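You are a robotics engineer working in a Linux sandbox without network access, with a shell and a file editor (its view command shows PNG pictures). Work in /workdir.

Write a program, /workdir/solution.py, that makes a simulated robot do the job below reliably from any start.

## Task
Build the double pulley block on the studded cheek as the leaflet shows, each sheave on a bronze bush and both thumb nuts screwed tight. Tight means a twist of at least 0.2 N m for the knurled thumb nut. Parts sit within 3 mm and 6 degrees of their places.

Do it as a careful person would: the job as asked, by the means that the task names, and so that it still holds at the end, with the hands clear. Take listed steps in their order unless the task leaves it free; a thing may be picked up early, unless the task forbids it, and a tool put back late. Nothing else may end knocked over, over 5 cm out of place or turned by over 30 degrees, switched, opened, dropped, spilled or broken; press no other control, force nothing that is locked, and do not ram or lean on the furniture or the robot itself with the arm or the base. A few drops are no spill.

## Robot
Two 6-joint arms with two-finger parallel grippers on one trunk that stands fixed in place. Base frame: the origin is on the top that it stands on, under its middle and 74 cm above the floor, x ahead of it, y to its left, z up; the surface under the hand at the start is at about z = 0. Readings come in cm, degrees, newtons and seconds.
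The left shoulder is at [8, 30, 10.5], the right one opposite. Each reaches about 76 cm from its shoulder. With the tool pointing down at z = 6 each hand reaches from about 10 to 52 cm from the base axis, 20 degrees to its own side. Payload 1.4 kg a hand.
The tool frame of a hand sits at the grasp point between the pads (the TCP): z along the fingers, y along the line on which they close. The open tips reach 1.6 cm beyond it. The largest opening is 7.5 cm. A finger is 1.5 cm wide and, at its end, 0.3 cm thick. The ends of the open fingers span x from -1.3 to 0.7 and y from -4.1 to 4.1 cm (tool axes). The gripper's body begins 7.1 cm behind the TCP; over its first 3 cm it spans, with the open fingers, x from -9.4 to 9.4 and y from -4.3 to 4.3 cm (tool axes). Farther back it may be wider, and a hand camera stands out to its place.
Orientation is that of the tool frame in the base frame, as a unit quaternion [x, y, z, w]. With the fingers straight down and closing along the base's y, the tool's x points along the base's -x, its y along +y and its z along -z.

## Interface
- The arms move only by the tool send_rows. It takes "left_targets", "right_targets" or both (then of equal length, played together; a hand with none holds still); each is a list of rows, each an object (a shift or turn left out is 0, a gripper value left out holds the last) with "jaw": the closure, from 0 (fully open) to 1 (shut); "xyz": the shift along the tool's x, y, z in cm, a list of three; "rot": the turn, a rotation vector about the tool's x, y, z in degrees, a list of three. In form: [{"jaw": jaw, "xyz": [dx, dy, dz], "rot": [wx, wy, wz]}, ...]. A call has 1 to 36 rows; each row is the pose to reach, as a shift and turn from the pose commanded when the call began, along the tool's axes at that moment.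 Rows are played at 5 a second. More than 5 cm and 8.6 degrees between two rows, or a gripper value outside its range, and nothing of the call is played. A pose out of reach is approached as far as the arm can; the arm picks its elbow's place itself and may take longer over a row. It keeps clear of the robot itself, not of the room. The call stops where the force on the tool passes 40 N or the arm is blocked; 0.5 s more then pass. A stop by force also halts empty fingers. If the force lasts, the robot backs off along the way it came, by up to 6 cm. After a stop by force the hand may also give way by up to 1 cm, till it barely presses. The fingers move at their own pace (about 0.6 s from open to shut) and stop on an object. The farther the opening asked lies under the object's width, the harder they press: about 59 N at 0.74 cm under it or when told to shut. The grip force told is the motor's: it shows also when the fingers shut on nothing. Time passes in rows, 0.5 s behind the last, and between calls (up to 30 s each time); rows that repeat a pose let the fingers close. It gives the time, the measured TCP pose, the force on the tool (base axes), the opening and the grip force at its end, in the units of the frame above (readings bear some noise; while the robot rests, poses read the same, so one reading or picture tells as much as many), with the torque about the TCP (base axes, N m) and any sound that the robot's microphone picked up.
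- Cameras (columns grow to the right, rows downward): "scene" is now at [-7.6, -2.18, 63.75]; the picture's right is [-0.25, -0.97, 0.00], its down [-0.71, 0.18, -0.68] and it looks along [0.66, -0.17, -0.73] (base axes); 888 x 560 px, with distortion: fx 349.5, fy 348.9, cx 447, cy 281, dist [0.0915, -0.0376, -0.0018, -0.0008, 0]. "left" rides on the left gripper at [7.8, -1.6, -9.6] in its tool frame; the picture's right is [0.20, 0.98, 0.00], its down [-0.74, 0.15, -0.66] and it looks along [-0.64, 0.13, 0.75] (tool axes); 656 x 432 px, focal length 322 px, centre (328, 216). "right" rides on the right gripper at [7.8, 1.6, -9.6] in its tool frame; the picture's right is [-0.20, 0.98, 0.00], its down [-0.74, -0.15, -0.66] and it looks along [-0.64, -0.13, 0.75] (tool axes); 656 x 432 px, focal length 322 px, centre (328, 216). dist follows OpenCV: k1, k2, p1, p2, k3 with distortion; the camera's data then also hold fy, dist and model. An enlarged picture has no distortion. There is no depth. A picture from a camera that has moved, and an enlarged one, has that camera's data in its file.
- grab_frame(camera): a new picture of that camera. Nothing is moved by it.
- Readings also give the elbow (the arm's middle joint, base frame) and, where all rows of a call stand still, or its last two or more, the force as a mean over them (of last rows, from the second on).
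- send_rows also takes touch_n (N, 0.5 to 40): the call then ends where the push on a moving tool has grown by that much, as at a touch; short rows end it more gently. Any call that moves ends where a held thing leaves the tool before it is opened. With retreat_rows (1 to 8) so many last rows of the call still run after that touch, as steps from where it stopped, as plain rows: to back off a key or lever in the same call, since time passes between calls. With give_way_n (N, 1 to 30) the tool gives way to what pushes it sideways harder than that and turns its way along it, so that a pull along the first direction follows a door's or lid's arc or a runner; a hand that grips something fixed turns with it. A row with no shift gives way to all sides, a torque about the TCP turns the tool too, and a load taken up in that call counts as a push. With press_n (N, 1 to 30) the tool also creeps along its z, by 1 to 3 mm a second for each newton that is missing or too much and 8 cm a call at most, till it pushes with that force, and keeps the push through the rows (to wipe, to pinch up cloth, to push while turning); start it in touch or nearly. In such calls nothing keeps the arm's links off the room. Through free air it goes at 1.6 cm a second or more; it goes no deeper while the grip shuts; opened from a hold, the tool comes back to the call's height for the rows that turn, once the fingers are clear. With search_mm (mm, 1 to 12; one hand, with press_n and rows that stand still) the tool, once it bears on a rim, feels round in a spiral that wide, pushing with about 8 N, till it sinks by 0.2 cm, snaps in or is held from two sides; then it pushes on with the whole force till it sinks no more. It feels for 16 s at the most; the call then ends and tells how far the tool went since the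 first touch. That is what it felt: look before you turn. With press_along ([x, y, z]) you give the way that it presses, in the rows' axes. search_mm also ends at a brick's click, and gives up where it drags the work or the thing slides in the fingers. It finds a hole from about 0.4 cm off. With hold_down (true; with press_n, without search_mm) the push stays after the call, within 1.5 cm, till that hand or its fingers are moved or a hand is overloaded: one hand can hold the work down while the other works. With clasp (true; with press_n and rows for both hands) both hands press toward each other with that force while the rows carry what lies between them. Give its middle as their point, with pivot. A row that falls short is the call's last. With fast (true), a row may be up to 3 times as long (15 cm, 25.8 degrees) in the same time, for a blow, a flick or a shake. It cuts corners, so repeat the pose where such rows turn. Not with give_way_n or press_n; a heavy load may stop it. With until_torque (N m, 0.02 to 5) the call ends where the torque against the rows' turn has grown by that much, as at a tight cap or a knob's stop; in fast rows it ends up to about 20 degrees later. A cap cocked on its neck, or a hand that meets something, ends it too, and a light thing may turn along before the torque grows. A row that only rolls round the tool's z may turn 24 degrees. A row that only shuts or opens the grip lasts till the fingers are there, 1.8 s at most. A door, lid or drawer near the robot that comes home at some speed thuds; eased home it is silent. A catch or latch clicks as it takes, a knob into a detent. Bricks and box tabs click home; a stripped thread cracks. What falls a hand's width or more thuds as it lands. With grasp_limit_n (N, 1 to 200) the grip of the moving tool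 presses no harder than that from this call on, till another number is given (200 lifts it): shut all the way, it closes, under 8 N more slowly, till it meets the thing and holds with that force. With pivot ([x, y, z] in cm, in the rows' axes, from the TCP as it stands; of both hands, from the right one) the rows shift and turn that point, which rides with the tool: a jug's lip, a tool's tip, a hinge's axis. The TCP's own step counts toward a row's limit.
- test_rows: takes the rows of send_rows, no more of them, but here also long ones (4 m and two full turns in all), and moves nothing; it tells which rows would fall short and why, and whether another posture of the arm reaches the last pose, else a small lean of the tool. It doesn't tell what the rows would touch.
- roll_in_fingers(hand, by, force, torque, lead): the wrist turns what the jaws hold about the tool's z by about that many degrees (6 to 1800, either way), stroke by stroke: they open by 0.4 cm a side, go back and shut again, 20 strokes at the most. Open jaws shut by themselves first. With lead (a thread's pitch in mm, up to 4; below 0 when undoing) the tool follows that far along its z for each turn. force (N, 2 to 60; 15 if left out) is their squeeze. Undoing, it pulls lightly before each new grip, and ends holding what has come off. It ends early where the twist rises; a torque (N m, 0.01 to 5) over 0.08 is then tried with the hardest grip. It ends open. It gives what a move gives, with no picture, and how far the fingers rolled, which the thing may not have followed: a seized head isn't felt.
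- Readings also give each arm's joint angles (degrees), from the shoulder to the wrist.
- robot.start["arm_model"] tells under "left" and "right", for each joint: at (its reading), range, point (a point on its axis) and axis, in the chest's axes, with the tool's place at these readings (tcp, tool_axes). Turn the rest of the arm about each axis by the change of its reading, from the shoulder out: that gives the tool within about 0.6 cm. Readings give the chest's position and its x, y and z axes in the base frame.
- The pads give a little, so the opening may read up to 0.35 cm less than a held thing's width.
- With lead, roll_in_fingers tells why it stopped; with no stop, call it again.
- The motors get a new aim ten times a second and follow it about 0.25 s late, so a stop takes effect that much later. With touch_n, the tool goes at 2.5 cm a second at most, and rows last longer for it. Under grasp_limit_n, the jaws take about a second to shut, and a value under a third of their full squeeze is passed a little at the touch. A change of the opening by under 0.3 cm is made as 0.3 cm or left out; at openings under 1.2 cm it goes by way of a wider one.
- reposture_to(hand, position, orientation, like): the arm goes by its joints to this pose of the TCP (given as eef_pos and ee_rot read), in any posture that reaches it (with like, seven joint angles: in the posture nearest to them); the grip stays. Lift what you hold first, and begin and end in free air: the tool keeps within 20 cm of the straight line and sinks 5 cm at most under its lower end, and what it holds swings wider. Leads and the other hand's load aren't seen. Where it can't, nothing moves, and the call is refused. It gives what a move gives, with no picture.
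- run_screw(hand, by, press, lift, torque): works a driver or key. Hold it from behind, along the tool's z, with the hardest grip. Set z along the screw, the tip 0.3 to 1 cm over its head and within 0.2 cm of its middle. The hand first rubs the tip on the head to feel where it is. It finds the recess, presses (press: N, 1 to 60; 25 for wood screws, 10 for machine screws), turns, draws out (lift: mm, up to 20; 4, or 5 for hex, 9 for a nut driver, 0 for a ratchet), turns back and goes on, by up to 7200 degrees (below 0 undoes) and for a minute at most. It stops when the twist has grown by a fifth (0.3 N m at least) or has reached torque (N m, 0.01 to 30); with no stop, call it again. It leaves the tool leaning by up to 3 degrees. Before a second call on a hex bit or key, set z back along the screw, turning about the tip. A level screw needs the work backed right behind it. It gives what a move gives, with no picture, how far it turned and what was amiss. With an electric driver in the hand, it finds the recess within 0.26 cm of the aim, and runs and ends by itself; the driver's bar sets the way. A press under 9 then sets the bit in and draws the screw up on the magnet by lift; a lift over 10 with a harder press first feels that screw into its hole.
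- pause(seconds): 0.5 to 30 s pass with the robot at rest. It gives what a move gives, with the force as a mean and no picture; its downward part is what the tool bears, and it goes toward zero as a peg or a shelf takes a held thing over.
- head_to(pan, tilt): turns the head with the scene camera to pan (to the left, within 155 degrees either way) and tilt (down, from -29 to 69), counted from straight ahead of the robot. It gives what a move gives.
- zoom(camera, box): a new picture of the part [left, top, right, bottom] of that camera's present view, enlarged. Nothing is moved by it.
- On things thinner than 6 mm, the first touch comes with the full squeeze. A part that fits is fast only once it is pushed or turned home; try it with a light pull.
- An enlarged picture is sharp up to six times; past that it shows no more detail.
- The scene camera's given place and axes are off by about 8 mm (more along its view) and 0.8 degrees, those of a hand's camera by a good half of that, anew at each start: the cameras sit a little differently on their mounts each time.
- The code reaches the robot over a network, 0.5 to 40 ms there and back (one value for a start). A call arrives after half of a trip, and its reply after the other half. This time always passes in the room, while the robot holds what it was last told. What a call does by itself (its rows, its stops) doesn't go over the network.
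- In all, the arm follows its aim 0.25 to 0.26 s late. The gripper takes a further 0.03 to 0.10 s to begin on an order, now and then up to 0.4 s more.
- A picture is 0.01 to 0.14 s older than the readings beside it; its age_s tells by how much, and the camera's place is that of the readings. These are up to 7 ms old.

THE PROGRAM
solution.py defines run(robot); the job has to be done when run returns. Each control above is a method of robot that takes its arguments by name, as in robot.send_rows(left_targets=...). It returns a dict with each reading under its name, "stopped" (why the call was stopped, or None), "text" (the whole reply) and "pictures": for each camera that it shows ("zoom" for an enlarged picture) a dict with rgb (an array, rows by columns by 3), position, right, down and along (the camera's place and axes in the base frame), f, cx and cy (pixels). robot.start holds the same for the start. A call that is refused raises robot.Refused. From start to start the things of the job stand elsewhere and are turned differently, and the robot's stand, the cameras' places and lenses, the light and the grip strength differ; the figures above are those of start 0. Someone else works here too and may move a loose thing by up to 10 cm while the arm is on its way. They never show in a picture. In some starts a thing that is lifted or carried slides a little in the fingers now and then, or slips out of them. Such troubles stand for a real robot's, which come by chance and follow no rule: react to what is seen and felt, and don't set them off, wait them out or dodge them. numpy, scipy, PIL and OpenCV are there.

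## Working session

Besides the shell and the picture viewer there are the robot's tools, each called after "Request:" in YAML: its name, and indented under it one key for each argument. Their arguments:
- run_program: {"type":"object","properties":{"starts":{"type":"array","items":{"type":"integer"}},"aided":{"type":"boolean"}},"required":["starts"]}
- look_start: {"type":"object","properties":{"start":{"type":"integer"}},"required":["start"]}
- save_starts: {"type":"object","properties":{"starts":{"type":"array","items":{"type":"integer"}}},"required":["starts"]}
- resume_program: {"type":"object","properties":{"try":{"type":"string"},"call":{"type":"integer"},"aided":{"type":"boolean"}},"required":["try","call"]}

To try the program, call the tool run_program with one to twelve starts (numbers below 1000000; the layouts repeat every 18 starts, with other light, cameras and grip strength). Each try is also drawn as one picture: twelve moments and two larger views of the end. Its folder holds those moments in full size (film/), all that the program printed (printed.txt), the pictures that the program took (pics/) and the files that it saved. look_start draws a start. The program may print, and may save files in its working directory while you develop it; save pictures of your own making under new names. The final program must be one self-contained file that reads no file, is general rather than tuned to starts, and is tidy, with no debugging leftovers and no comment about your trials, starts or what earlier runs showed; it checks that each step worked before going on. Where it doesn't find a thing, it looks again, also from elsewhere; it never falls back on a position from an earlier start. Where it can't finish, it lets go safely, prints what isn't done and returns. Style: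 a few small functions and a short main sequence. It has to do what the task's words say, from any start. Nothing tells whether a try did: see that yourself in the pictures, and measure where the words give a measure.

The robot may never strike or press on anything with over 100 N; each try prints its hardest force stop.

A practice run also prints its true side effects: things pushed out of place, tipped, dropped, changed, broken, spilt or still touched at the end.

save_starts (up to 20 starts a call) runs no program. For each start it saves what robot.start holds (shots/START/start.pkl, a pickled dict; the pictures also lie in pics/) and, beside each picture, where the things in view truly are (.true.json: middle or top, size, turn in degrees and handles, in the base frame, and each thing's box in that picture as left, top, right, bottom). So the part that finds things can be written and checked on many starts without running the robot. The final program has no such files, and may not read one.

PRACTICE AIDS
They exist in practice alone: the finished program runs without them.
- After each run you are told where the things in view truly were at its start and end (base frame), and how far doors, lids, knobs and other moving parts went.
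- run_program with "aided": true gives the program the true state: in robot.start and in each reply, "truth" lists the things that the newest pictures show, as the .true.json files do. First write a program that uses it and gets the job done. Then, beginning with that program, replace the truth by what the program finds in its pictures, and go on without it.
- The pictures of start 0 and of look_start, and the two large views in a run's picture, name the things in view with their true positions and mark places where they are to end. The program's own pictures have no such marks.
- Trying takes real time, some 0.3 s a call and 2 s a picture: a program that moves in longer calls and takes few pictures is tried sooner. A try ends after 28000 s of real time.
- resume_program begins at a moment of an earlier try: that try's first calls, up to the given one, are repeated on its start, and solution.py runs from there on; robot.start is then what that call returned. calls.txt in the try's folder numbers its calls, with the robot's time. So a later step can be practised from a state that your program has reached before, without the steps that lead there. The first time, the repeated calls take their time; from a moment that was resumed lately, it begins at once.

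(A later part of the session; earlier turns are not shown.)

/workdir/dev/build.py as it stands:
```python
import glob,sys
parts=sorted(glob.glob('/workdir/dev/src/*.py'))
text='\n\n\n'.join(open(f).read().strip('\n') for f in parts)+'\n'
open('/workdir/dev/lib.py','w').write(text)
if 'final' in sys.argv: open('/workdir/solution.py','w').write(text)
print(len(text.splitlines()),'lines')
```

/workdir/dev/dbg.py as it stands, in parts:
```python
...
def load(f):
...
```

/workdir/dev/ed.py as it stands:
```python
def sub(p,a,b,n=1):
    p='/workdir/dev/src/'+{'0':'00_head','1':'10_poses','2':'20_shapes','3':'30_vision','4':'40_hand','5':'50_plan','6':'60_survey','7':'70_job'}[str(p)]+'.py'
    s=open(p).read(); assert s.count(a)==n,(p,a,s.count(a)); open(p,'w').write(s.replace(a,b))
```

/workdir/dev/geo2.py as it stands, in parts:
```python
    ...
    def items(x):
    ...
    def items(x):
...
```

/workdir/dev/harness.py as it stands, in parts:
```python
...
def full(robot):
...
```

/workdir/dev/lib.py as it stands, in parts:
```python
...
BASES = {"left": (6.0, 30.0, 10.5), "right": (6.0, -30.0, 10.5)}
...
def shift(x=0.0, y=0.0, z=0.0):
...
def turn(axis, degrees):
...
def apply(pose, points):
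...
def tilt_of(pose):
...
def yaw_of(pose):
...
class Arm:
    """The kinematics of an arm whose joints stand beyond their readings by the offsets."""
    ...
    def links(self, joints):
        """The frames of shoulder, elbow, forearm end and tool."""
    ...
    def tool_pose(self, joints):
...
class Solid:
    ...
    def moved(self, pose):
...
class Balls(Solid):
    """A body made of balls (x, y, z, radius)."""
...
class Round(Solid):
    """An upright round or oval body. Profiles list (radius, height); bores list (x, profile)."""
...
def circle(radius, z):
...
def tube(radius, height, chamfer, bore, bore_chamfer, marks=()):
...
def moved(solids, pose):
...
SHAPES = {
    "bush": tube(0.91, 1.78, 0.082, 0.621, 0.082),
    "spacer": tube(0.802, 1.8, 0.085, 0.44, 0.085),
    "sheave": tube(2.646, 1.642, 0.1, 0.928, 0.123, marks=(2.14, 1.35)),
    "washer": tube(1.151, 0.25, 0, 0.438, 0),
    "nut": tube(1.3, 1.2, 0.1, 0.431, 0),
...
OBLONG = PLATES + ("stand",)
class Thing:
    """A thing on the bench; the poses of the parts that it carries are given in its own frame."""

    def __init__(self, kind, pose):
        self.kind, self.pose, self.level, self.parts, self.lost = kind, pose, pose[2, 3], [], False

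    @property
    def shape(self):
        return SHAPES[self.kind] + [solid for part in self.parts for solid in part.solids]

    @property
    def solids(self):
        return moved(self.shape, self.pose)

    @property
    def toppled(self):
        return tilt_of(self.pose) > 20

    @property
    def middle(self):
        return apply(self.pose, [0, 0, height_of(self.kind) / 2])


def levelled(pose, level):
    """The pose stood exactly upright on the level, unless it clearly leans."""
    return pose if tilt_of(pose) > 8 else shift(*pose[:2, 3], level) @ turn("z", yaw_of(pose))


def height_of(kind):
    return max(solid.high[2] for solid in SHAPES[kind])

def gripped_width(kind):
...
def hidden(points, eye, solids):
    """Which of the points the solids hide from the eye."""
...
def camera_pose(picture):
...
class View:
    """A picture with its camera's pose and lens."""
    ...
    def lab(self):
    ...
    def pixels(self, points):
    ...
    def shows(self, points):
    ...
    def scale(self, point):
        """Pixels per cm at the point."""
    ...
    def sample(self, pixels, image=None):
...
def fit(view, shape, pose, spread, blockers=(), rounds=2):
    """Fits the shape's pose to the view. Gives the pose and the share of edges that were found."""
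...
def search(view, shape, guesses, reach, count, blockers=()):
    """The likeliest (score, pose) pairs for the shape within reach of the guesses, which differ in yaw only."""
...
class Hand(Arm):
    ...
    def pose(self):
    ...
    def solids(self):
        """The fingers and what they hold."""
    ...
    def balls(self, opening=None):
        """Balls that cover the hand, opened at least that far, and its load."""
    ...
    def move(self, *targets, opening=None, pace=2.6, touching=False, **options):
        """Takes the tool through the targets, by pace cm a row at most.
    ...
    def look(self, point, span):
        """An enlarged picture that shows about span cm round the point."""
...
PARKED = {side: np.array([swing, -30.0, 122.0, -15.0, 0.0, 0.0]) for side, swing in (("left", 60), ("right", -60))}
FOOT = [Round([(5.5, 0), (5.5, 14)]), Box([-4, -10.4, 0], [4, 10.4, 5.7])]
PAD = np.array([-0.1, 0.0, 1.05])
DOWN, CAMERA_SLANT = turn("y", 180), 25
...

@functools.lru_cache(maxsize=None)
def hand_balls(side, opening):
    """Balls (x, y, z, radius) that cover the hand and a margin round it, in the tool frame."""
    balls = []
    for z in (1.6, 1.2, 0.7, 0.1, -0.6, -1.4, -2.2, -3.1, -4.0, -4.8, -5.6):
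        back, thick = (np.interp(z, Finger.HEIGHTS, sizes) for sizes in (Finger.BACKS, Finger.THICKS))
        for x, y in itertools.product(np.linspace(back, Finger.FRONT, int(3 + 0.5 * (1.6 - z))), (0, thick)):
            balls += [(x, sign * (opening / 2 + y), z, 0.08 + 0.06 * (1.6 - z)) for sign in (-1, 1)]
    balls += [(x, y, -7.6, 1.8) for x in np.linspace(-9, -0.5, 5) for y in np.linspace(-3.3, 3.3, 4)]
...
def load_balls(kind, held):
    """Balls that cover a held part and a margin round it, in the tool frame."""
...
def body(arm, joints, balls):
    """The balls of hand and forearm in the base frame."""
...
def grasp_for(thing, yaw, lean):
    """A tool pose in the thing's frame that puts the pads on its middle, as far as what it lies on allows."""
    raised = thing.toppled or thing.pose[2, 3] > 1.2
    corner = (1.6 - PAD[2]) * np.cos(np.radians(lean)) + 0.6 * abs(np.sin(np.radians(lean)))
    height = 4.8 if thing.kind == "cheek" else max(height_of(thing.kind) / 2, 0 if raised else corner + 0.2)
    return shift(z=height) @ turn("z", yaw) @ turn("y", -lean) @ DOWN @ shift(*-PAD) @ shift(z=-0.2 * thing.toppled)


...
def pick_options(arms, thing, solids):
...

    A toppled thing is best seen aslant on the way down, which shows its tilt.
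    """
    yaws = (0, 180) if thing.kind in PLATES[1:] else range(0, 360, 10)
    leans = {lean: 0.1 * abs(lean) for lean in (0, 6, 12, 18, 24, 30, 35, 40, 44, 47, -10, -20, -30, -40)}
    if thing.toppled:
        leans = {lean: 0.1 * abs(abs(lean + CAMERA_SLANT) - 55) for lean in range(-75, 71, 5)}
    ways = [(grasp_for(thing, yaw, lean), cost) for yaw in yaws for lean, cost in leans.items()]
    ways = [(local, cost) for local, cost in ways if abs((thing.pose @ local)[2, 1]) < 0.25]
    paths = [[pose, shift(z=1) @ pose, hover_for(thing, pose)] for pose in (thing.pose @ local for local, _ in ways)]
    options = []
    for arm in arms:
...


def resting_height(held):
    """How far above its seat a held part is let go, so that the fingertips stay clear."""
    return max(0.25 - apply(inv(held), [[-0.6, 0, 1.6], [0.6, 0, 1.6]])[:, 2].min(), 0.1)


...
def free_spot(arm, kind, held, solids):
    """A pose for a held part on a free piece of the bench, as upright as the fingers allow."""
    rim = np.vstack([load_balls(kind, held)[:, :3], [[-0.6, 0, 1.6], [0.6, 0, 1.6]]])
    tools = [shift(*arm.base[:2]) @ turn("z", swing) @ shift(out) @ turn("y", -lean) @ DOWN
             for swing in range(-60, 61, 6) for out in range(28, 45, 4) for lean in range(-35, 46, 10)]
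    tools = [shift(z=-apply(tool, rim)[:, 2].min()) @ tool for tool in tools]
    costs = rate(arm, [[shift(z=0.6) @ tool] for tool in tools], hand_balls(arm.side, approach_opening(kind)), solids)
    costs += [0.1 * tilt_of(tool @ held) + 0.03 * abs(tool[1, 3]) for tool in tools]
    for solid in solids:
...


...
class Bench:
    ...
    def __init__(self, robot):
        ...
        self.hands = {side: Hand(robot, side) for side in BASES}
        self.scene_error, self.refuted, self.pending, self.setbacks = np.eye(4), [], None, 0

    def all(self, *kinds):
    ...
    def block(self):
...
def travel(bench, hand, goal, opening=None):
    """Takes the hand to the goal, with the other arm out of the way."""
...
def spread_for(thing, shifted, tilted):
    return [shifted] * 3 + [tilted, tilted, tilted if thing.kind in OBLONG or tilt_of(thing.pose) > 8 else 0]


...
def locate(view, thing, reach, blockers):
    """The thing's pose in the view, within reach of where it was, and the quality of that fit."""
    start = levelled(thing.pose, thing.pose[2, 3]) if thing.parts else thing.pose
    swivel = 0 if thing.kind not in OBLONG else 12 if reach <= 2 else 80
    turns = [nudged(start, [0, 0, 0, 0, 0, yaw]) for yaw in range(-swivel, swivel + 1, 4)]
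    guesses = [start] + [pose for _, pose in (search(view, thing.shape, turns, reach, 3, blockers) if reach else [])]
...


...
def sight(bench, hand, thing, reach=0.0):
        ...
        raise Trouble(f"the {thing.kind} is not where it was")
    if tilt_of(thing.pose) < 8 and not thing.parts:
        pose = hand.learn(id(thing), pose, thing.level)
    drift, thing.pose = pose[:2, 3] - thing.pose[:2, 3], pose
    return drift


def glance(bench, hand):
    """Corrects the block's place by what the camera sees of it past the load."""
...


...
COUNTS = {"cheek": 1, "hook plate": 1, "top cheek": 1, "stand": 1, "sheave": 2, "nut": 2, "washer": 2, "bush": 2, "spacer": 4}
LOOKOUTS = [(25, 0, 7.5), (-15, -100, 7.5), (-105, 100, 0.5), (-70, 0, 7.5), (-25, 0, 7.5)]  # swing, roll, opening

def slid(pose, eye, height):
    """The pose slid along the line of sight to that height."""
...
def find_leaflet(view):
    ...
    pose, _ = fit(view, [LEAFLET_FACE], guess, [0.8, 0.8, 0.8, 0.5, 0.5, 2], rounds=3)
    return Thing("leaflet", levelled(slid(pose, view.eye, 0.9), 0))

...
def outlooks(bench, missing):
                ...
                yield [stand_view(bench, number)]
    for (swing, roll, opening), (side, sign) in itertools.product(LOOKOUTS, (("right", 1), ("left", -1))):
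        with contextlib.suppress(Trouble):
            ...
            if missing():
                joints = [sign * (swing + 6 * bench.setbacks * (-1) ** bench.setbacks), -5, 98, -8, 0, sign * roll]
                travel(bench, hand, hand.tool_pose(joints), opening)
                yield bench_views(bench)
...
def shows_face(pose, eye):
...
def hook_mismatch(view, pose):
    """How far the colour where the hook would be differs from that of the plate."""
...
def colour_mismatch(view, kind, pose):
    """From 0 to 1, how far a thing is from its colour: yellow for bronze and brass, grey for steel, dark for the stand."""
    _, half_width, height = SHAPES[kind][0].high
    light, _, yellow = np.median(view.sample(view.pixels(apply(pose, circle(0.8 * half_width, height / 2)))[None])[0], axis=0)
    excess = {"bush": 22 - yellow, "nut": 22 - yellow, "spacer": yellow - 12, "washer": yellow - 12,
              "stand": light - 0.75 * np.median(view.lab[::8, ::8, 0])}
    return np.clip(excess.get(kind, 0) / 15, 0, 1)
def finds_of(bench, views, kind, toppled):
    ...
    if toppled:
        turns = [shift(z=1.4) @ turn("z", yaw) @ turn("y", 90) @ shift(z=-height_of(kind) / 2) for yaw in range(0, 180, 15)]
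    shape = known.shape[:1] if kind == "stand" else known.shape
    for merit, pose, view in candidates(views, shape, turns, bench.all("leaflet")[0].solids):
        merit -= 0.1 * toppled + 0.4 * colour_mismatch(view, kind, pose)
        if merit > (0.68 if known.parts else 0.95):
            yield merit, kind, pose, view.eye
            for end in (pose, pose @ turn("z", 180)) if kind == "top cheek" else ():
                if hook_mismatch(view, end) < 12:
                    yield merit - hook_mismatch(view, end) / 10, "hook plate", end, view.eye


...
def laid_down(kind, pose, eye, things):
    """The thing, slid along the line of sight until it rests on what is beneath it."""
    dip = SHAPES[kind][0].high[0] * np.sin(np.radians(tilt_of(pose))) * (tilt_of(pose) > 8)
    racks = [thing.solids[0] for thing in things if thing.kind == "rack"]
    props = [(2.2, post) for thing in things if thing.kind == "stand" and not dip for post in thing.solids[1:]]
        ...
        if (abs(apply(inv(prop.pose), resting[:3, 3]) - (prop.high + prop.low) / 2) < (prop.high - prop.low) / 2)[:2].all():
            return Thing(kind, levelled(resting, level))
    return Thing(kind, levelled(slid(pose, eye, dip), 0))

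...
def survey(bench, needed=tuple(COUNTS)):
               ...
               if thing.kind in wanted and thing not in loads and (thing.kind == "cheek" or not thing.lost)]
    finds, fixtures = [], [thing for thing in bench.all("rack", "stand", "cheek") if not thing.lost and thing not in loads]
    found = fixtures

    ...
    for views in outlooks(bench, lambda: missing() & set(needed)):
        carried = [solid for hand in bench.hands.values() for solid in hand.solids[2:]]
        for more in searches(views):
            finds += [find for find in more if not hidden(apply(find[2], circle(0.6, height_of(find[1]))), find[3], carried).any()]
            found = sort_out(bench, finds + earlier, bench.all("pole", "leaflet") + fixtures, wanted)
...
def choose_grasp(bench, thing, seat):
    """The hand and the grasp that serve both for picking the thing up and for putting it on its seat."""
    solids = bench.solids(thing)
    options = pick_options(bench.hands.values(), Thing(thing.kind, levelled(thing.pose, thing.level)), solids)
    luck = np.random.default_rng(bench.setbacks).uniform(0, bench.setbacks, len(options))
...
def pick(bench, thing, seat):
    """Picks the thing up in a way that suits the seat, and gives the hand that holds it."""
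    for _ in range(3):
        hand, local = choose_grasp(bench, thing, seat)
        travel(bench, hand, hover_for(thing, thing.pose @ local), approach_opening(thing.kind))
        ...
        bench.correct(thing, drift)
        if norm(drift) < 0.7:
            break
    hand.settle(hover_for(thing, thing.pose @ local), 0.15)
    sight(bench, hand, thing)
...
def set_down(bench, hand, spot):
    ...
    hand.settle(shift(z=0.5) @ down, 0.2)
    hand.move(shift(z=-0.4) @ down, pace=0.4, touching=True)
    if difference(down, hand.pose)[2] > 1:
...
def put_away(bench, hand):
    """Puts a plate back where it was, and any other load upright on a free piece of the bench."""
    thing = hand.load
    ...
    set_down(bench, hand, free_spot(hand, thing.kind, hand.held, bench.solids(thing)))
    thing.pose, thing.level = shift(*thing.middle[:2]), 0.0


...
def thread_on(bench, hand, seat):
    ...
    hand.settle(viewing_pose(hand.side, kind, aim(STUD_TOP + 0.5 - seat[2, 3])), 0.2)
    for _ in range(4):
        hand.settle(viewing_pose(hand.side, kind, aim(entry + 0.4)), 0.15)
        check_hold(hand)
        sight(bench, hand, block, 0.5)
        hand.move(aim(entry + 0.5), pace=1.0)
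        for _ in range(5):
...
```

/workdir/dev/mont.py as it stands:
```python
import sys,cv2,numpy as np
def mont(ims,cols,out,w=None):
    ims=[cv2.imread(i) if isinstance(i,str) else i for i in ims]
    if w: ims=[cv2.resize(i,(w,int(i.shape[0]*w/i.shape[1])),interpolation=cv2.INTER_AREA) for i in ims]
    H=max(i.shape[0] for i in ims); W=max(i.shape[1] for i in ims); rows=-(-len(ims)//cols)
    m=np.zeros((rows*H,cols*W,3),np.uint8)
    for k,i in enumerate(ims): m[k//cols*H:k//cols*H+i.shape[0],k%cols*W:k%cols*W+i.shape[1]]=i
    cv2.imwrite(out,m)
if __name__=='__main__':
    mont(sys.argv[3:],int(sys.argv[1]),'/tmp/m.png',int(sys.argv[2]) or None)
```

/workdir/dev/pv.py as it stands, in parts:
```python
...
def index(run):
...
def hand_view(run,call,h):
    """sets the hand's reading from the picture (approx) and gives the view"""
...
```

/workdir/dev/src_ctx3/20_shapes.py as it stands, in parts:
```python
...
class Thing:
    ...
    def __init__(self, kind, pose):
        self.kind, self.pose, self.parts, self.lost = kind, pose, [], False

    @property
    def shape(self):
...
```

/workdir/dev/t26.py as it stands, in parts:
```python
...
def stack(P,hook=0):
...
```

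View /tmp/m.png

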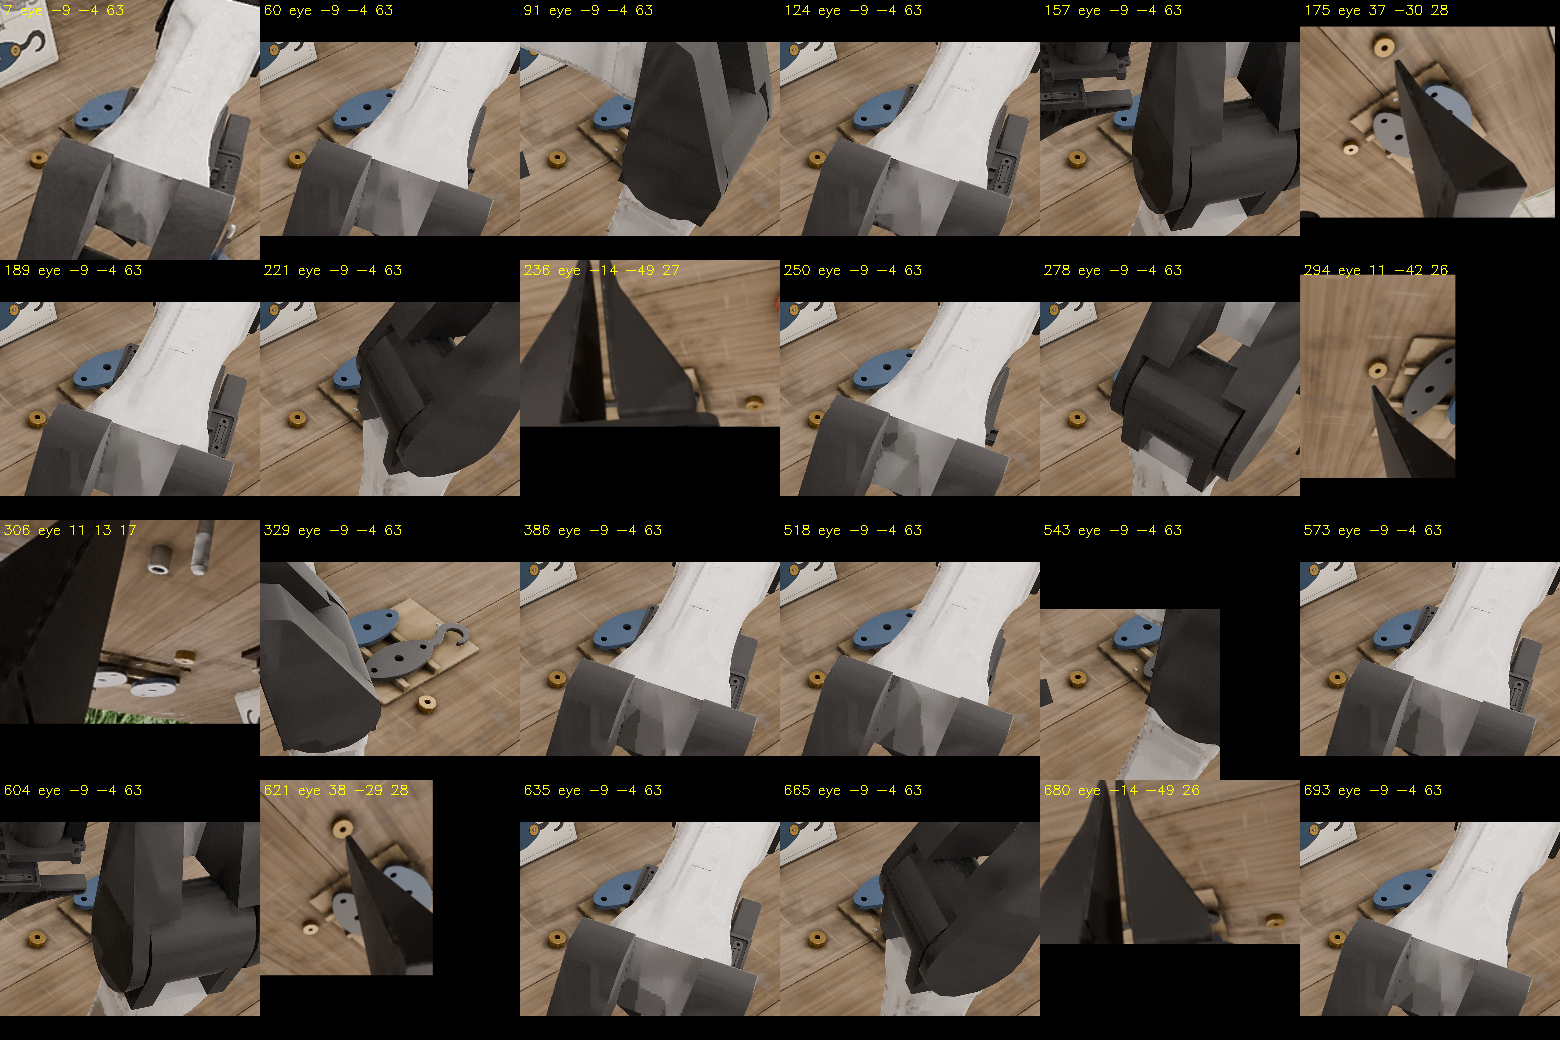

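```bash
cd /workdir; export PYTHONPATH=dev:$PYTHONPATH OMP_NUM_THREADS=1; cat > dev/t40.py <<'E'
from pv import *
for d in sorted(glob.glob('runs/0[23][0-9]_*')):
    run=d[5:]
    if not os.path.exists(d+'/log.txt') or not os.path.exists(d+'/cp_4.pkl') or run<'028': continue
    try: B,_=pickle.load(open(d+'/cp_4.pkl','rb'))
    except Exception: continue
    out=[]
    for kind in ('hook plate','top cheek'):
        for t in B.all(kind):
            P=apply(inv(B.scene_error)@t.pose,circle(2.0,.8)); best=[]
            for c,f in list(index(run).items())[:140]:
                dd=json.load(open(f))
                if dd['position'][2]<60 or dd['f']<500: continue
                dd['rgb']=np.zeros((560,888,3),np.uint8); v=View(dd,camera_pose(dd))
                if v.shows(P).all():
                    v.rgb=load(f[:-4]+'png')['rgb']; best.append(np.median(v.sample(v.pixels(P)[None])[0],0))
                    if len(best)>0: break
            out.append('%s %s'%(kind,np.round(best[0]) if best else None))
    print(run,int(run.split('start')[1])%18,*out)
E
python3 dev/t40.py
```

```text
028_start36 0 hook plate [26.  1. -0.] top cheek [ 33.  -2. -25.]
028_start38 2 hook plate [60. -2. -6.] top cheek [ 64.  -3. -20.]
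028_start44 8 hook plate [59.  3.  0.] top cheek [ 64.   0. -16.]
028_start50 14 hook plate [77.  2. -1.] top cheek [ 35.  -1. -26.]
028_start51 15 hook plate [32. -1. -4.] top cheek [ 38.  -2. -32.]
028_start52 16 hook plate [32. -1. -5.] top cheek [ 39.  -2. -35.]
029_start38 2 hook plate [60. -2. -6.] top cheek [ 64.  -3. -20.]
029_start39 3 hook plate [39. -1.  1.] top cheek [ 55.  -6. -28.]
029_start44 8 hook plate [59.  3.  0.] top cheek [ 64.   0. -15.]
029_start46 10 hook plate [46. -0. -2.] top cheek [ 48.  -3. -22.]
029_start50 14 hook plate [79.  2. -1.] top cheek [ 36.  -1. -26.]
029_start52 16 hook plate [32. -1. -5.] top cheek [ 39.  -2. -35.]
030_start61 7 hook plate [47. -2. -4.] top cheek [ 49.  -3. -24.]
030_start62 8 hook plate [54.  0. -4.] top cheek [ 59.  -2. -19.]
030_start68 14 hook plate [88.  0. -4.] top cheek [82.  0. -4.]
030_start79 7 hook plate [53.  2.  0.] top cheek [ 54.  -1. -17.]
030_start80 8 hook plate [69. -2. -5.] top cheek [ 74.  -4. -23.]
030_start86 14 hook plate [70. -1.  2.] top cheek [ 38.  -4. -21.]
031_start101 11 hook plate [36. -0. -9.] top cheek [ 46.  -1. -40.]
031_start104 14 hook plate [69.  4.  2.] top cheek [ 31.  -1. -23.]
031_start94 4 hook plate [26. -0. -6.] top cheek [ 35.  -0. -35.]
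031_start95 5 hook plate [27.  1.  1.] top cheek [ 35.  -3. -25.]
031_start96 6 hook plate [27.  0.  1.] top cheek [ 36.  -3. -27.]
031_start98 8 hook plate [52. -1. -8.] top cheek [ 56.  -3. -27.]
034_start109 1 hook plate [45.  4.  1.] top cheek [ 50.   1. -17.]
034_start113 5 hook plate [35. -1. -4.] top cheek [ 42.  -3. -31.]
034_start115 7 hook plate [55.  1.  5.] top cheek [ 57.  -3. -15.]
034_start116 8 hook plate [ 46.  -3. -10.] top cheek [ 51.  -3. -27.]
034_start121 13 hook plate [30. -3. -3.] top cheek [ 37.  -5. -30.]
034_start122 14 hook plate [83.  2.  2.] top cheek [ 45.  -2. -23.]
```

```bash
cd /workdir; export PYTHONPATH=dev:$PYTHONPATH OMP_NUM_THREADS=1; cat > dev/t41.py <<'E'
from dbg import *
import itertools
eye=np.array([-8.3,-3,63.]); 
G=np.array([[x,y,1.] for x in range(-2,72,2) for y in range(-70,71,2)])
G=G[(np.min([norm(G[:,:2]-b[:2],axis=1) for b in BASES.values()],0)<66)&(np.min([norm(G[:,:2]-b[:2],axis=1) for b in BASES.values()],0)>11)&(norm(G[:,:2],axis=1)>8)]
def blk(a,J):
    sh,el,fo,tool=a.links(J); L=np.vstack([np.linspace(sh[:3,3]*[1,1,0],sh[:3,3],3),np.linspace(sh[:3,3],el[:3,3],8)])
    return [Balls(np.vstack([np.c_[L,np.full(len(L),5.2)],body(a,J,hand_balls(a.side,7.5)[::3])+[0,0,0,.3]]))]
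def vis(a,J,r):
    ok=np.ones(len(G),bool)
    for d in ((r,0),(-r,0),(0,r),(0,-r)): ok&=~hidden(G+[*d,0],eye,blk(a,J))
    return ok
for side,sg in (('right',1),('left',-1)):
    a=Arm(side); mine=G[:,1]*sg<0
    C={}
    for sw in range(-120,76,15):
        for j2,j3,j4 in ((-5,98,-8),(25,68,-15)):
            for roll in (0,):
                J=np.array([sg*sw,j2,j3,j4,0,sg*roll]); C[sw,j2]=(vis(a,J,1.3),vis(a,J,5))
    s,l=vis(a,PARKED[side],1.3),vis(a,PARKED[side],5); print(side,'parked',(~s&mine).sum(),(~l&mine).sum(),mine.sum())
    for k in range(5):
        best=max(C,key=lambda c:((C[c][0]&~s&mine).sum()+(C[c][1]&~l&mine).sum())); s=s|C[best][0]; l=l|C[best][1]; print(best,(~s&mine).sum(),(~l&mine).sum())
    print(G[~s&mine][:,:2].tolist())
    break
for J in ([30,25,68,-15,0,0],[30,-5,98,-8,0,0]): print(a.tool_pose(J)[:3,3])
E
python3 dev/t41.py
```

```text
right parked 220 286 1140
(60, 25) 29 76
(-120, 25) 5 27
(-120, -5) 5 27
(-120, -5) 5 27
(-120, -5) 5 27
[[12.0, -42.0], [12.0, -40.0], [14.0, -42.0], [14.0, -40.0], [14.0, -38.0]]
[ 39.45 -10.69  14.72]
[ 25.22 -18.9   17.19]
```

```bash
cd /workdir; python3 - <<'E'
import re,glob,collections,numpy as np
D=collections.defaultdict(list)
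for f in glob.glob('runs/03[145]*/log.txt')+glob.glob('runs/029*/log.txt'):
    for l in open(f):
        m=re.search(r'\]\s+(see [lr]|hold|seat) ([a-z ]+) q([\d.]+)',l)
        if m: D[m[1][:4].strip(),m[2]].append(float(m[3]))
for k in sorted(D): v=np.sort(D[k]); print(k,len(v),v[:9],'med',np.median(v))
E
```

```text
('hold', 'bush') 72 [0.64 0.67 0.68 0.7  0.71 0.71 0.71 0.71 0.71] med 0.76
('hold', 'cheek') 17 [0.73 0.74 0.75 0.75 0.75 0.76 0.76 0.77 0.77] med 0.77
('hold', 'hook plate') 38 [0.59 0.61 0.61 0.62 0.62 0.63 0.63 0.64 0.64] med 0.67
('hold', 'nut') 65 [0.59 0.59 0.59 0.59 0.6  0.6  0.61 0.61 0.62] med 0.65
('hold', 'sheave') 72 [0.63 0.67 0.67 0.68 0.68 0.68 0.69 0.69 0.7 ] med 0.76
('hold', 'spacer') 144 [0.62 0.63 0.64 0.64 0.65 0.65 0.66 0.66 0.66] med 0.71
('hold', 'top cheek') 38 [0.67 0.67 0.73 0.73 0.73 0.73 0.73 0.74 0.74] med 0.77
('hold', 'washer') 74 [0.57 0.61 0.63 0.66 0.68 0.68 0.68 0.68 0.69] med 0.745
('seat', 'bush') 36 [0.72 0.73 0.74 0.74 0.76 0.76 0.76 0.76 0.77] med 0.8
('seat', 'hook plate') 18 [0.63 0.65 0.66 0.66 0.68 0.68 0.68 0.68 0.71] med 0.72
('seat', 'nut') 64 [0.53 0.55 0.56 0.57 0.57 0.59 0.59 0.6  0.6 ] med 0.655
('seat', 'sheave') 36 [0.68 0.7  0.72 0.73 0.74 0.74 0.75 0.75 0.75] med 0.76
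('seat', 'spacer') 72 [0.69 0.72 0.73 0.73 0.73 0.74 0.74 0.74 0.75] med 0.79
('seat', 'top cheek') 18 [0.66 0.68 0.71 0.72 0.75 0.75 0.77 0.77 0.79] med 0.795
('seat', 'washer') 33 [0.32 0.41 0.7  0.72 0.75 0.75 0.75 0.76 0.77] med 0.81
('see', 'bush') 91 [0.19 0.2  0.25 0.71 0.72 0.73 0.74 0.74 0.74] med 0.8
('see', 'cheek') 1603 [0.26 0.44 0.46 0.46 0.47 0.48 0.48 0.49 0.49] med 0.66
('see', 'hook plate') 55 [0.49 0.71 0.71 0.73 0.74 0.74 0.74 0.74 0.75] med 0.78
('see', 'nut') 74 [0.54 0.55 0.59 0.59 0.61 0.62 0.62 0.63 0.63] med 0.735
('see', 'sheave') 92 [0.19 0.25 0.65 0.67 0.69 0.69 0.69 0.7  0.7 ] med 0.77
('see', 'spacer') 161 [0.23 0.37 0.64 0.66 0.67 0.68 0.68 0.68 0.68] med 0.78
('see', 'top cheek') 45 [0.79 0.79 0.8  0.8  0.81 0.81 0.81 0.82 0.82] med 0.85
('see', 'washer') 89 [0.   0.32 0.33 0.33 0.35 0.36 0.37 0.47 0.66] med 0.81
```

```bash
cd /workdir; export PYTHONPATH=dev:$PYTHONPATH OMP_NUM_THREADS=1; python3 - <<'E'
from ed import sub
sub(2,'''    "nut": tube(1.3, 1.2, 0.1, 0.431, 0),''','''    "nut": [Round([(1.2, 0), (1.3, 0.1), (1.3, 1.1), (1.2, 1.2)], [(0, [(0.51, 0), (0.431, 0.08), (0.431, 1.2)])])],''')
E
python3 dev/build.py; cat > dev/t42.py <<'E'
from pv import *
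FLIP=shift(z=1.2)@turn('x',180)
def ring(view,pose):
    a=np.linspace(0,2*np.pi,48,endpoint=False); r=np.arange(.36,.68,.01)
    P=np.stack([np.cos(a)[:,None]*r,np.sin(a)[:,None]*r,1.2+0*a[:,None]*r],-1)
    c=view.sample(view.pixels(apply(pose,P))); face=np.median(c[:,-8:],1)[:,None]
    d=norm(c-face,axis=2)>3
    edge=r[len(r)-1-d[:,::-1].argmax(1)]*d.any(1)
    return np.percentile(edge[:24]+edge[24:],[30,50,70])/2
for run in sys.argv[1:]:
    cp=None; out=[]
    for l in open(f'runs/{run}/log.txt'):
        m=re.match(r'\[(\d+) \d+\] CHECKPOINT (\d+)',l)
        if m: cp=int(m[2])
        m=re.match(r'\[(\d+) \d+\]\s+see (\w) nut q([\d.]+)',l)
        if m:
            B,_=pickle.load(open(f'runs/{run}/cp_{cp}.pkl','rb')); h=B.hands['left' if m[2]=='l' else 'right']; h.opening=3.9
            v=hand_view(run,int(m[1]),h); ray=v.pose[:3,:3]@np.r_[(v.size/2-v.centre)/v.focal,1]; p=v.eye+ray*(0.6-v.eye[2])/ray[2]
            t=Thing('nut',shift(*p[:2])); P,q=locate(v,t,3,h.solids); sp=[.05,.05,.1,.5,.5,0]
            P,q=fit(v,t.shape,P,sp,h.solids); F,qf=fit(v,t.shape,P@FLIP,sp,h.solids)
            out.append('%s s%.0f %.2f%+.2f r%s'%(m[1],v.scale(p),q,qf-q,ring(v,P)))
    print(run[4:],' | '.join(out),flush=True)
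E
python3 dev/t42.py 034_start{115,109,113,116,121,122} 031_start{94,96,101,104}
```

```text
1530 lines
start115 569 s39 0.81-0.20 r[0.48 0.48 0.48] | 571 s87 0.60-0.13 r[0.45 0.45 0.45] | 613 s36 0.78-0.01 r[0.54 0.55 0.55] | 616 s87 0.53+0.04 r[0.53 0.53 0.54]
start109 552 s39 0.76-0.23 r[0.47 0.47 0.48] | 554 s87 0.61-0.17 r[0.45 0.45 0.45] | 580 s39 0.82-0.24 r[0.48 0.48 0.49] | 583 s86 0.78-0.22 r[0.45 0.46 0.46]
start113 488 s39 0.81-0.26 r[0.48 0.48 0.48] | 491 s85 0.59-0.15 r[0.45 0.45 0.45] | 524 s39 0.76-0.18 r[0.47 0.47 0.47] | 527 s85 0.56-0.12 r[0.44 0.45 0.45]
start116 539 s39 0.70-0.15 r[0.47 0.47 0.47] | 543 s86 0.58-0.12 r[0.45 0.45 0.45] | 574 s39 0.78-0.19 r[0.48 0.48 0.48] | 578 s85 0.62-0.13 r[0.45 0.45 0.45]
start121 516 s39 0.75-0.21 r[0.47 0.47 0.47] | 519 s86 0.58-0.15 r[0.45 0.45 0.45] | 548 s39 0.74-0.19 r[0.48 0.48 0.48] | 550 s85 0.63-0.16 r[0.45 0.45 0.45]
start122 1728 s39 0.76-0.23 r[0.48 0.48 0.48] | 1731 s87 0.56-0.14 r[0.46 0.46 0.46] | 1754 s39 0.70-0.14 r[0.47 0.48 0.48] | 1756 s39 0.79-0.21 r[0.47 0.48 0.48] | 1758 s85 0.59-0.17 r[0.45 0.45 0.45]
start94 559 s39 0.80-0.22 r[0.47 0.47 0.47] | 561 s85 0.59-0.15 r[0.45 0.45 0.45] | 589 s39 0.74-0.18 r[0.47 0.47 0.48] | 591 s85 0.59-0.14 r[0.45 0.45 0.45]
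start96 608 s39 0.72-0.18 r[0.48 0.48 0.49] | 610 s39 0.75-0.19 r[0.48 0.48 0.48] | 612 s84 0.55-0.12 r[0.45 0.45 0.45] | 634 s39 0.76-0.21 r[0.47 0.47 0.48] | 636 s85 0.60-0.13 r[0.45 0.45 0.45] | 738 s33 0.82-0.22 r[0.48 0.49 0.49] | 741 s84 0.59-0.13 r[0.45 0.45 0.45]
start101 563 s39 0.77-0.21 r[0.47 0.47 0.47] | 566 s86 0.58-0.14 r[0.45 0.45 0.45] | 592 s39 0.77-0.23 r[0.47 0.47 0.47] | 594 s86 0.60-0.16 r[0.45 0.45 0.45]
start104 1105 s39 0.77-0.23 r[0.48 0.48 0.48] | 1107 s86 0.58-0.13 r[0.45 0.45 0.46] | 1135 s39 0.77-0.19 r[0.48 0.48 0.48] | 1138 s84 0.56-0.10 r[0.45 0.45 0.45]
```

```bash
cd /workdir; export PYTHONPATH=dev:$PYTHONPATH OMP_NUM_THREADS=1; grep -n "levelled\|\.level\b" dev/src/*.py | cut -c1-190; python3 - <<'E'
from ed import sub
# --- general resting level
sub(2,'''        self.kind, self.pose, self.level, self.parts, self.lost = kind, pose, pose[2, 3], [], False
''','''        self.kind, self.pose, self.parts, self.lost = kind, pose, [], False
        self.level = self.lowest
''')
sub(2,'''    @property
    def middle(self):
        return apply(self.pose, [0, 0, height_of(self.kind) / 2])


def levelled(pose, level):
    """The pose stood exactly upright on the level, unless it clearly leans."""
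    return pose if tilt_of(pose) > 8 else shift(*pose[:2, 3], level) @ turn("z", yaw_of(pose))
''','''    @property
    def middle(self):
        return apply(self.pose, [0, 0, height_of(self.kind) / 2])

    @property
    def lowest(self):
        dip = SHAPES[self.kind][0].high[0] * norm(self.pose[:2, 2])
        return self.pose[2, 3] + min(self.pose[2, 2] * height_of(self.kind), 0) - dip

    def resting_on(self, level):
        """The like thing put straight down on the level, exactly upright unless it is toppled."""
        if self.toppled:
            return Thing(self.kind, shift(z=level - self.lowest) @ self.pose)
        return Thing(self.kind, upright(self.pose, level))


def upright(pose, level):
    return shift(*pose[:2, 3], level) @ turn("z", yaw_of(pose))


def on_its_side(kind, yaw):
    """The pose of a round part that lies on its side at the origin, with its top toward the yaw."""
    return shift(z=SHAPES[kind][0].high[0]) @ turn("z", yaw) @ turn("y", 90) @ shift(z=-height_of(kind) / 2)
''')
sub(6,'start = levelled(thing.pose, thing.pose[2, 3]) if thing.parts else thing.pose','start = upright(thing.pose, thing.pose[2, 3]) if thing.parts else thing.pose')
sub(6,'''    swivel = 0 if thing.kind not in OBLONG else 12 if reach <= 2 else 80
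''','''    swivel = (12 if reach <= 2 else 80) if thing.kind in OBLONG or thing.toppled and thing.kind != "washer" else 0
''')
sub(6,'Thing("leaflet", levelled(slid(pose, view.eye, 0.9), 0))','Thing("leaflet", upright(slid(pose, view.eye, 0.9), 0))')
sub(6,'''    dip = SHAPES[kind][0].high[0] * np.sin(np.radians(tilt_of(pose))) * (tilt_of(pose) > 8)
''','''    dip = Thing(kind, pose).resting_on(0).pose[2, 3]
''')
sub(6,'''            return Thing(kind, levelled(resting, level))
    return Thing(kind, levelled(slid(pose, eye, dip), 0))''','''            return Thing(kind, resting).resting_on(level)
    return Thing(kind, slid(pose, eye, dip)).resting_on(0)''')
sub(6,'''        turns = [shift(z=1.4) @ turn("z", yaw) @ turn("y", 90) @ shift(z=-height_of(kind) / 2) for yaw in range(0, 180, 15)]''','''        turns = [on_its_side(kind, yaw) for yaw in range(0, 180, 15)]''')
sub(7,'Thing(thing.kind, levelled(thing.pose, thing.level))','thing.resting_on(thing.level)')
# --- grasps
sub(5,'''    raised = thing.toppled or thing.pose[2, 3] > 1.2
    corner = (1.6 - PAD[2]) * np.cos(np.radians(lean)) + 0.6 * abs(np.sin(np.radians(lean)))
    height = 4.8 if thing.kind == "cheek" else max(height_of(thing.kind) / 2, 0 if raised else corner + 0.2)
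    return shift(z=height) @ turn("z", yaw) @ turn("y", -lean) @ DOWN @ shift(*-PAD) @ shift(z=-0.2 * thing.toppled)
''','''    middle = thing.pose @ shift(z=4.8 if thing.kind == "cheek" else height_of(thing.kind) / 2)
    grasp = middle @ turn("z", yaw) @ turn("y", -lean) @ DOWN @ shift(*-PAD) @ shift(z=-0.2 * thing.toppled)
    floor = thing.level if thing.level < 1.2 else 0
    return inv(thing.pose) @ shift(z=max(floor + 0.2 - apply(grasp, TIPS)[:, 2].min(), 0)) @ grasp
''')
sub(5,'PAD = np.array([-0.1, 0.0, 1.05])','PAD, TIPS = np.array([-0.1, 0.0, 1.05]), [[-0.6, 0, 1.6], [0.6, 0, 1.6]]')
sub(5,'apply(inv(held), [[-0.6, 0, 1.6], [0.6, 0, 1.6]])','apply(inv(held), TIPS)')
sub(5,'''    A toppled thing is best seen aslant on the way down, which shows its tilt.
''','''    A leaning washer is best seen aslant on the way down, which shows its tilt.
''')
sub(5,'''    if thing.toppled:
        leans = {lean: 0.1 * abs(abs(lean + CAMERA_SLANT) - 55) for lean in range(-75, 71, 5)}
    ways = [(grasp_for(thing, yaw, lean), cost) for yaw in yaws for lean, cost in leans.items()]
    ways = [(local, cost) for local, cost in ways if abs((thing.pose @ local)[2, 1]) < 0.25]
''','''    if thing.toppled and thing.kind == "washer":
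        leans = {lean: 0.1 * abs(abs(lean + CAMERA_SLANT) - 55) for lean in range(-75, 71, 5)}
    elif thing.toppled:
        leans = {lean: 0.3 * abs(lean) for lean in range(-150, 151, 5)}
    ways = [(grasp_for(thing, yaw, lean), cost) for yaw in yaws for lean, cost in leans.items()]
    ways = [(local, cost) for local, cost in ways if abs((thing.pose @ local)[2, 1]) < 0.25 < -(thing.pose @ local)[2, 2]]
''')
sub(5,'''    rim = np.vstack([load_balls(kind, held)[:, :3], [[-0.6, 0, 1.6], [0.6, 0, 1.6]]])
    tools = [shift(*arm.base[:2]) @ turn("z", swing) @ shift(out) @ turn("y", -lean) @ DOWN
             for swing in range(-60, 61, 6) for out in range(28, 45, 4) for lean in range(-35, 46, 10)]
''','''    rim = np.vstack([load_balls(kind, held)[:, :3], TIPS])
    tools = [shift(*arm.base[:2]) @ turn("z", swing) @ shift(out) @ turn("z", roll) @ turn("y", -lean) @ DOWN
             for swing in range(-60, 61, 8) for out in range(24, 45, 5) for roll in (-90, 0, 90) for lean in range(-45, 51, 5)]
''')
sub(5,'costs += [0.1 * tilt_of(tool @ held) + 0.03 * abs(tool[1, 3]) for tool in tools]','costs += [(0.1 if kind == "washer" else 0.4) * tilt_of(tool @ held) + 0.03 * abs(tool[1, 3]) for tool in tools]')
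sub(7,'''    """Puts a plate back where it was, and any other load upright on a free piece of the bench."""''','''    """Puts a plate back where it was, and any other load on a free piece of the bench: upright, or else on its side."""''')
sub(7,'''    thing.pose, thing.level = shift(*thing.middle[:2]), 0.0
''','''    stands = tilt_of(thing.pose) < np.degrees(np.arctan2(gripped_width(thing.kind), height_of(thing.kind)))
    lying = on_its_side(thing.kind, yaw_of(thing.pose @ turn("y", -90)))
    thing.pose, thing.level = shift(*thing.middle[:2]) @ (np.eye(4) if stands else lying), 0.0
''')
sub(7,'hand.move(shift(z=-0.4) @ down, pace=0.4, touching=True)','hand.move(shift(z=-0.5) @ down, pace=0.4, touching=True)')
sub(7,'''    if thing.toppled:
        put_away(bench, hand)
        hand = pick(bench, thing, block.pose @ seat)
''','''    for _ in range(4):
        if thing.toppled:
            put_away(bench, hand)
            hand = pick(bench, thing, block.pose @ seat)
''')
sub(7,'''    for _ in range(3):
        hand, local = choose_grasp(bench, thing, seat)''','''    for _ in range(4):
        hand, local = choose_grasp(bench, thing, seat)''')
sub(7,'''        if norm(drift) < 0.7:
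            break
''','''        if thing.kind == "nut" and wrong_way_up(hand, thing):
            thing.pose = thing.pose @ shift(z=height_of("nut")) @ turn("x", 180)
        elif norm(drift) < 0.7:
            break
''')
sub(6,'''def glance(bench, hand):''','''def wrong_way_up(hand, nut):
    """Whether the nut's faces are the other way round than in its pose: only its underside is countersunk."""
    view = hand.look(nut.middle, 4)
    pose, _ = fit(view, nut.shape, nut.pose, [0.05, 0.05, 0.1, 0.5, 0.5, 0.5], hand.solids)
    underside = apply(inv(pose), view.eye)[2] < 0
    angles, radii = np.linspace(0, 2 * np.pi, 48, endpoint=False), np.arange(0.67, 0.35, -0.01)
    points = [[[radius * np.cos(angle), radius * np.sin(angle), 0 if underside else height_of("nut")] for radius in radii]
              for angle in angles]
    colours = view.sample(view.pixels(apply(pose, points)))
    edges = radii[(norm(colours - np.median(colours[:, :8], axis=1, keepdims=True), axis=2) > 3).argmax(1)]
    return shows_face(pose, view.eye) and (np.median(edges[:24] + edges[24:]) > 0.99) != underside


def glance(bench, hand):''')
# --- survey
sub(6,'''LOOKOUTS = [(25, 0, 7.5), (-15, -100, 7.5), (-105, 100, 0.5), (-70, 0, 7.5), (-25, 0, 7.5)]  # swing, roll, opening''',
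'''LOOKOUTS = [([55, 25, 68, -15, 0, 0], 7.5), ([-15, -5, 98, -8, 0, -100], 7.5), ([-105, -5, 98, -8, 0, 100], 0.5),
            ([20, -5, 98, -8, 0, 0], 7.5), ([-70, -5, 98, -8, 0, 0], 7.5), ([-25, -5, 98, -8, 0, 0], 7.5)]  # joints, opening''')
sub(6,'''    for (swing, roll, opening), (side, sign) in''','''    for (joints, opening), (side, sign) in''')
sub(6,'''                joints = [sign * (swing + 6 * bench.setbacks * (-1) ** bench.setbacks), -5, 98, -8, 0, sign * roll]
                travel(bench, hand, hand.tool_pose(joints), opening)''','''                varied = np.add(joints, [6 * bench.setbacks * (-1) ** bench.setbacks, 0, 0, 0, 0, 0])
                travel(bench, hand, hand.tool_pose(varied * [sign, 1, 1, 1, 1, sign]), opening)''')
sub(6,'''    excess = {"bush": 22 - yellow, "nut": 22 - yellow, "spacer": yellow - 12, "washer": yellow - 12,
              "stand": light - 0.75 * np.median(view.lab[::8, ::8, 0])}''','''    excess = {"bush": 22 - yellow, "nut": 22 - yellow, "spacer": yellow - 12, "washer": yellow - 12,
              "top cheek": yellow + 12, "hook plate": -10 - yellow, "stand": light - 0.75 * np.median(view.lab[::8, ::8, 0])}''')
sub(6,'''    """From 0 to 1, how far a thing is from its colour: yellow for bronze and brass, grey for steel, dark for the stand."""''','''    """From 0 to 1, how far a thing is from its colour: yellow metal, grey steel, the blue cheek or the dark stand."""''')
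sub(6,'''        merit -= 0.1 * toppled + 0.4 * colour_mismatch(view, kind, pose)
        if merit > (0.68 if known.parts else 0.95):
            yield merit, kind, pose, view.eye
            for end in (pose, pose @ turn("z", 180)) if kind == "top cheek" else ():
                if hook_mismatch(view, end) < 12:
                    yield merit - hook_mismatch(view, end) / 10, "hook plate", end, view.eye
''','''        ends = (pose, pose @ turn("z", 180)) if kind == "top cheek" else ()
        for name, place, flaw in [(kind, pose, 0)] + [("hook plate", end, hook_mismatch(view, end) / 10) for end in ends]:
            score = merit - 0.1 * toppled - 0.4 * colour_mismatch(view, name, place)
            if score > (0.68 if known.parts else 0.95) and flaw < 1.2:
                yield score - flaw, name, place, view.eye
''')
sub(6,'''        carried = [solid for hand in bench.hands.values() for solid in hand.solids[2:]]
''','''        arms = [solid for hand in bench.hands.values() for solid in hand.solids[2:] + [limbs(hand, hand.joints, 3.5)]]
''')
sub(6,'find[3], carried).any()]','find[3], arms).any()]')
sub(5,'''@functools.lru_cache(maxsize=None)
def parked_arm(side):
    """The other arm as it is parked."""
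    other = Arm("left" if side == "right" else "right")
    shoulder, elbow, forearm, tool = (link[:3, 3] for link in other.links(PARKED[other.side]))
    line = np.vstack([np.linspace(a, b, 8) for a, b in ((shoulder, elbow), (elbow, forearm), (forearm, tool))])
    return moved(FOOT, shift(*other.base[:2])) + [Balls(np.c_[line, np.full(len(line), 7.0)])]
''','''def limbs(arm, joints, radius, count=2):
    """The first so many of upper arm, forearm and hand as a chain of balls."""
    ends = [link[:3, 3] for link in arm.links(joints)]
    line = np.vstack([np.linspace(a, b, 8) for a, b in zip(ends, ends[1:count + 1])])
    return Balls(np.c_[line, np.full(len(line), radius)])


@functools.lru_cache(maxsize=None)
def parked_arm(side):
    """The other arm as it is parked."""
    other = Arm("left" if side == "right" else "right")
    return moved(FOOT, shift(*other.base[:2])) + [limbs(other, PARKED[other.side], 7.0, count=3)]
''')
sub(6,'''    finds, fixtures = [], [thing for thing in bench.all("rack", "stand", "cheek") if not thing.lost and thing not in loads]
''','''    fixed = ("stand", "cheek", "rack") if "hook plate" in bench.sighted else ("stand", "cheek")
    finds, fixtures = [], [thing for thing in bench.all(*fixed) if not thing.lost and thing not in loads]
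''')
sub(6,'''        self.scene_error, self.refuted, self.pending, self.setbacks = np.eye(4), [], None, 0''','''        self.scene_error, self.sighted, self.refuted, self.pending, self.setbacks = np.eye(4), set(), [], None, 0''')
sub(6,'''    if tilt_of(thing.pose) < 8 and not thing.parts:
''','''    bench.sighted.add(thing.kind)
    if not thing.toppled and not thing.parts:
''')
sub(6,'tilted if thing.kind in OBLONG or tilt_of(thing.pose) > 8 else 0]','tilted if thing.kind in OBLONG or thing.toppled else 0]')
E
python3 dev/build.py; grep -n "levelled" dev/*.py | grep -v lib.py | head
```

```text
dev/src/20_shapes.py:155:        self.kind, self.pose, self.level, self.parts, self.lost = kind, pose, pose[2, 3], [], False
dev/src/20_shapes.py:174:def levelled(pose, level):
dev/src/60_survey.py:87:    start = levelled(thing.pose, thing.pose[2, 3]) if thing.parts else thing.pose
dev/src/60_survey.py:115:        pose = hand.learn(id(thing), pose, thing.level)
dev/src/60_survey.py:213:    return Thing("leaflet", levelled(slid(pose, view.eye, 0.9), 0))
dev/src/60_survey.py:333:            return Thing(kind, levelled(resting, level))
dev/src/60_survey.py:334:    return Thing(kind, levelled(slid(pose, eye, dip), 0))
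dev/src/70_job.py:6:    options = pick_options(bench.hands.values(), Thing(thing.kind, levelled(thing.pose, thing.level)), solids)
dev/src/70_job.py:66:    thing.pose, thing.level = shift(*thing.middle[:2]), 0.0
1573 lines
dev/t21.py:6:    held=inv(shift(z=dz)@grasp_for(Thing(t.kind,levelled(t.pose)),0,lean)); print(lean,dz,seat_option('right','top cheek',held,seat,sol),seat_option('right','top cheek',held@turn('z',180),seat,sol),resting_height(held).round(2))
dev/t21.py:7:held=inv(grasp_for(Thing(t.kind,levelled(t.pose)),0,0))
```

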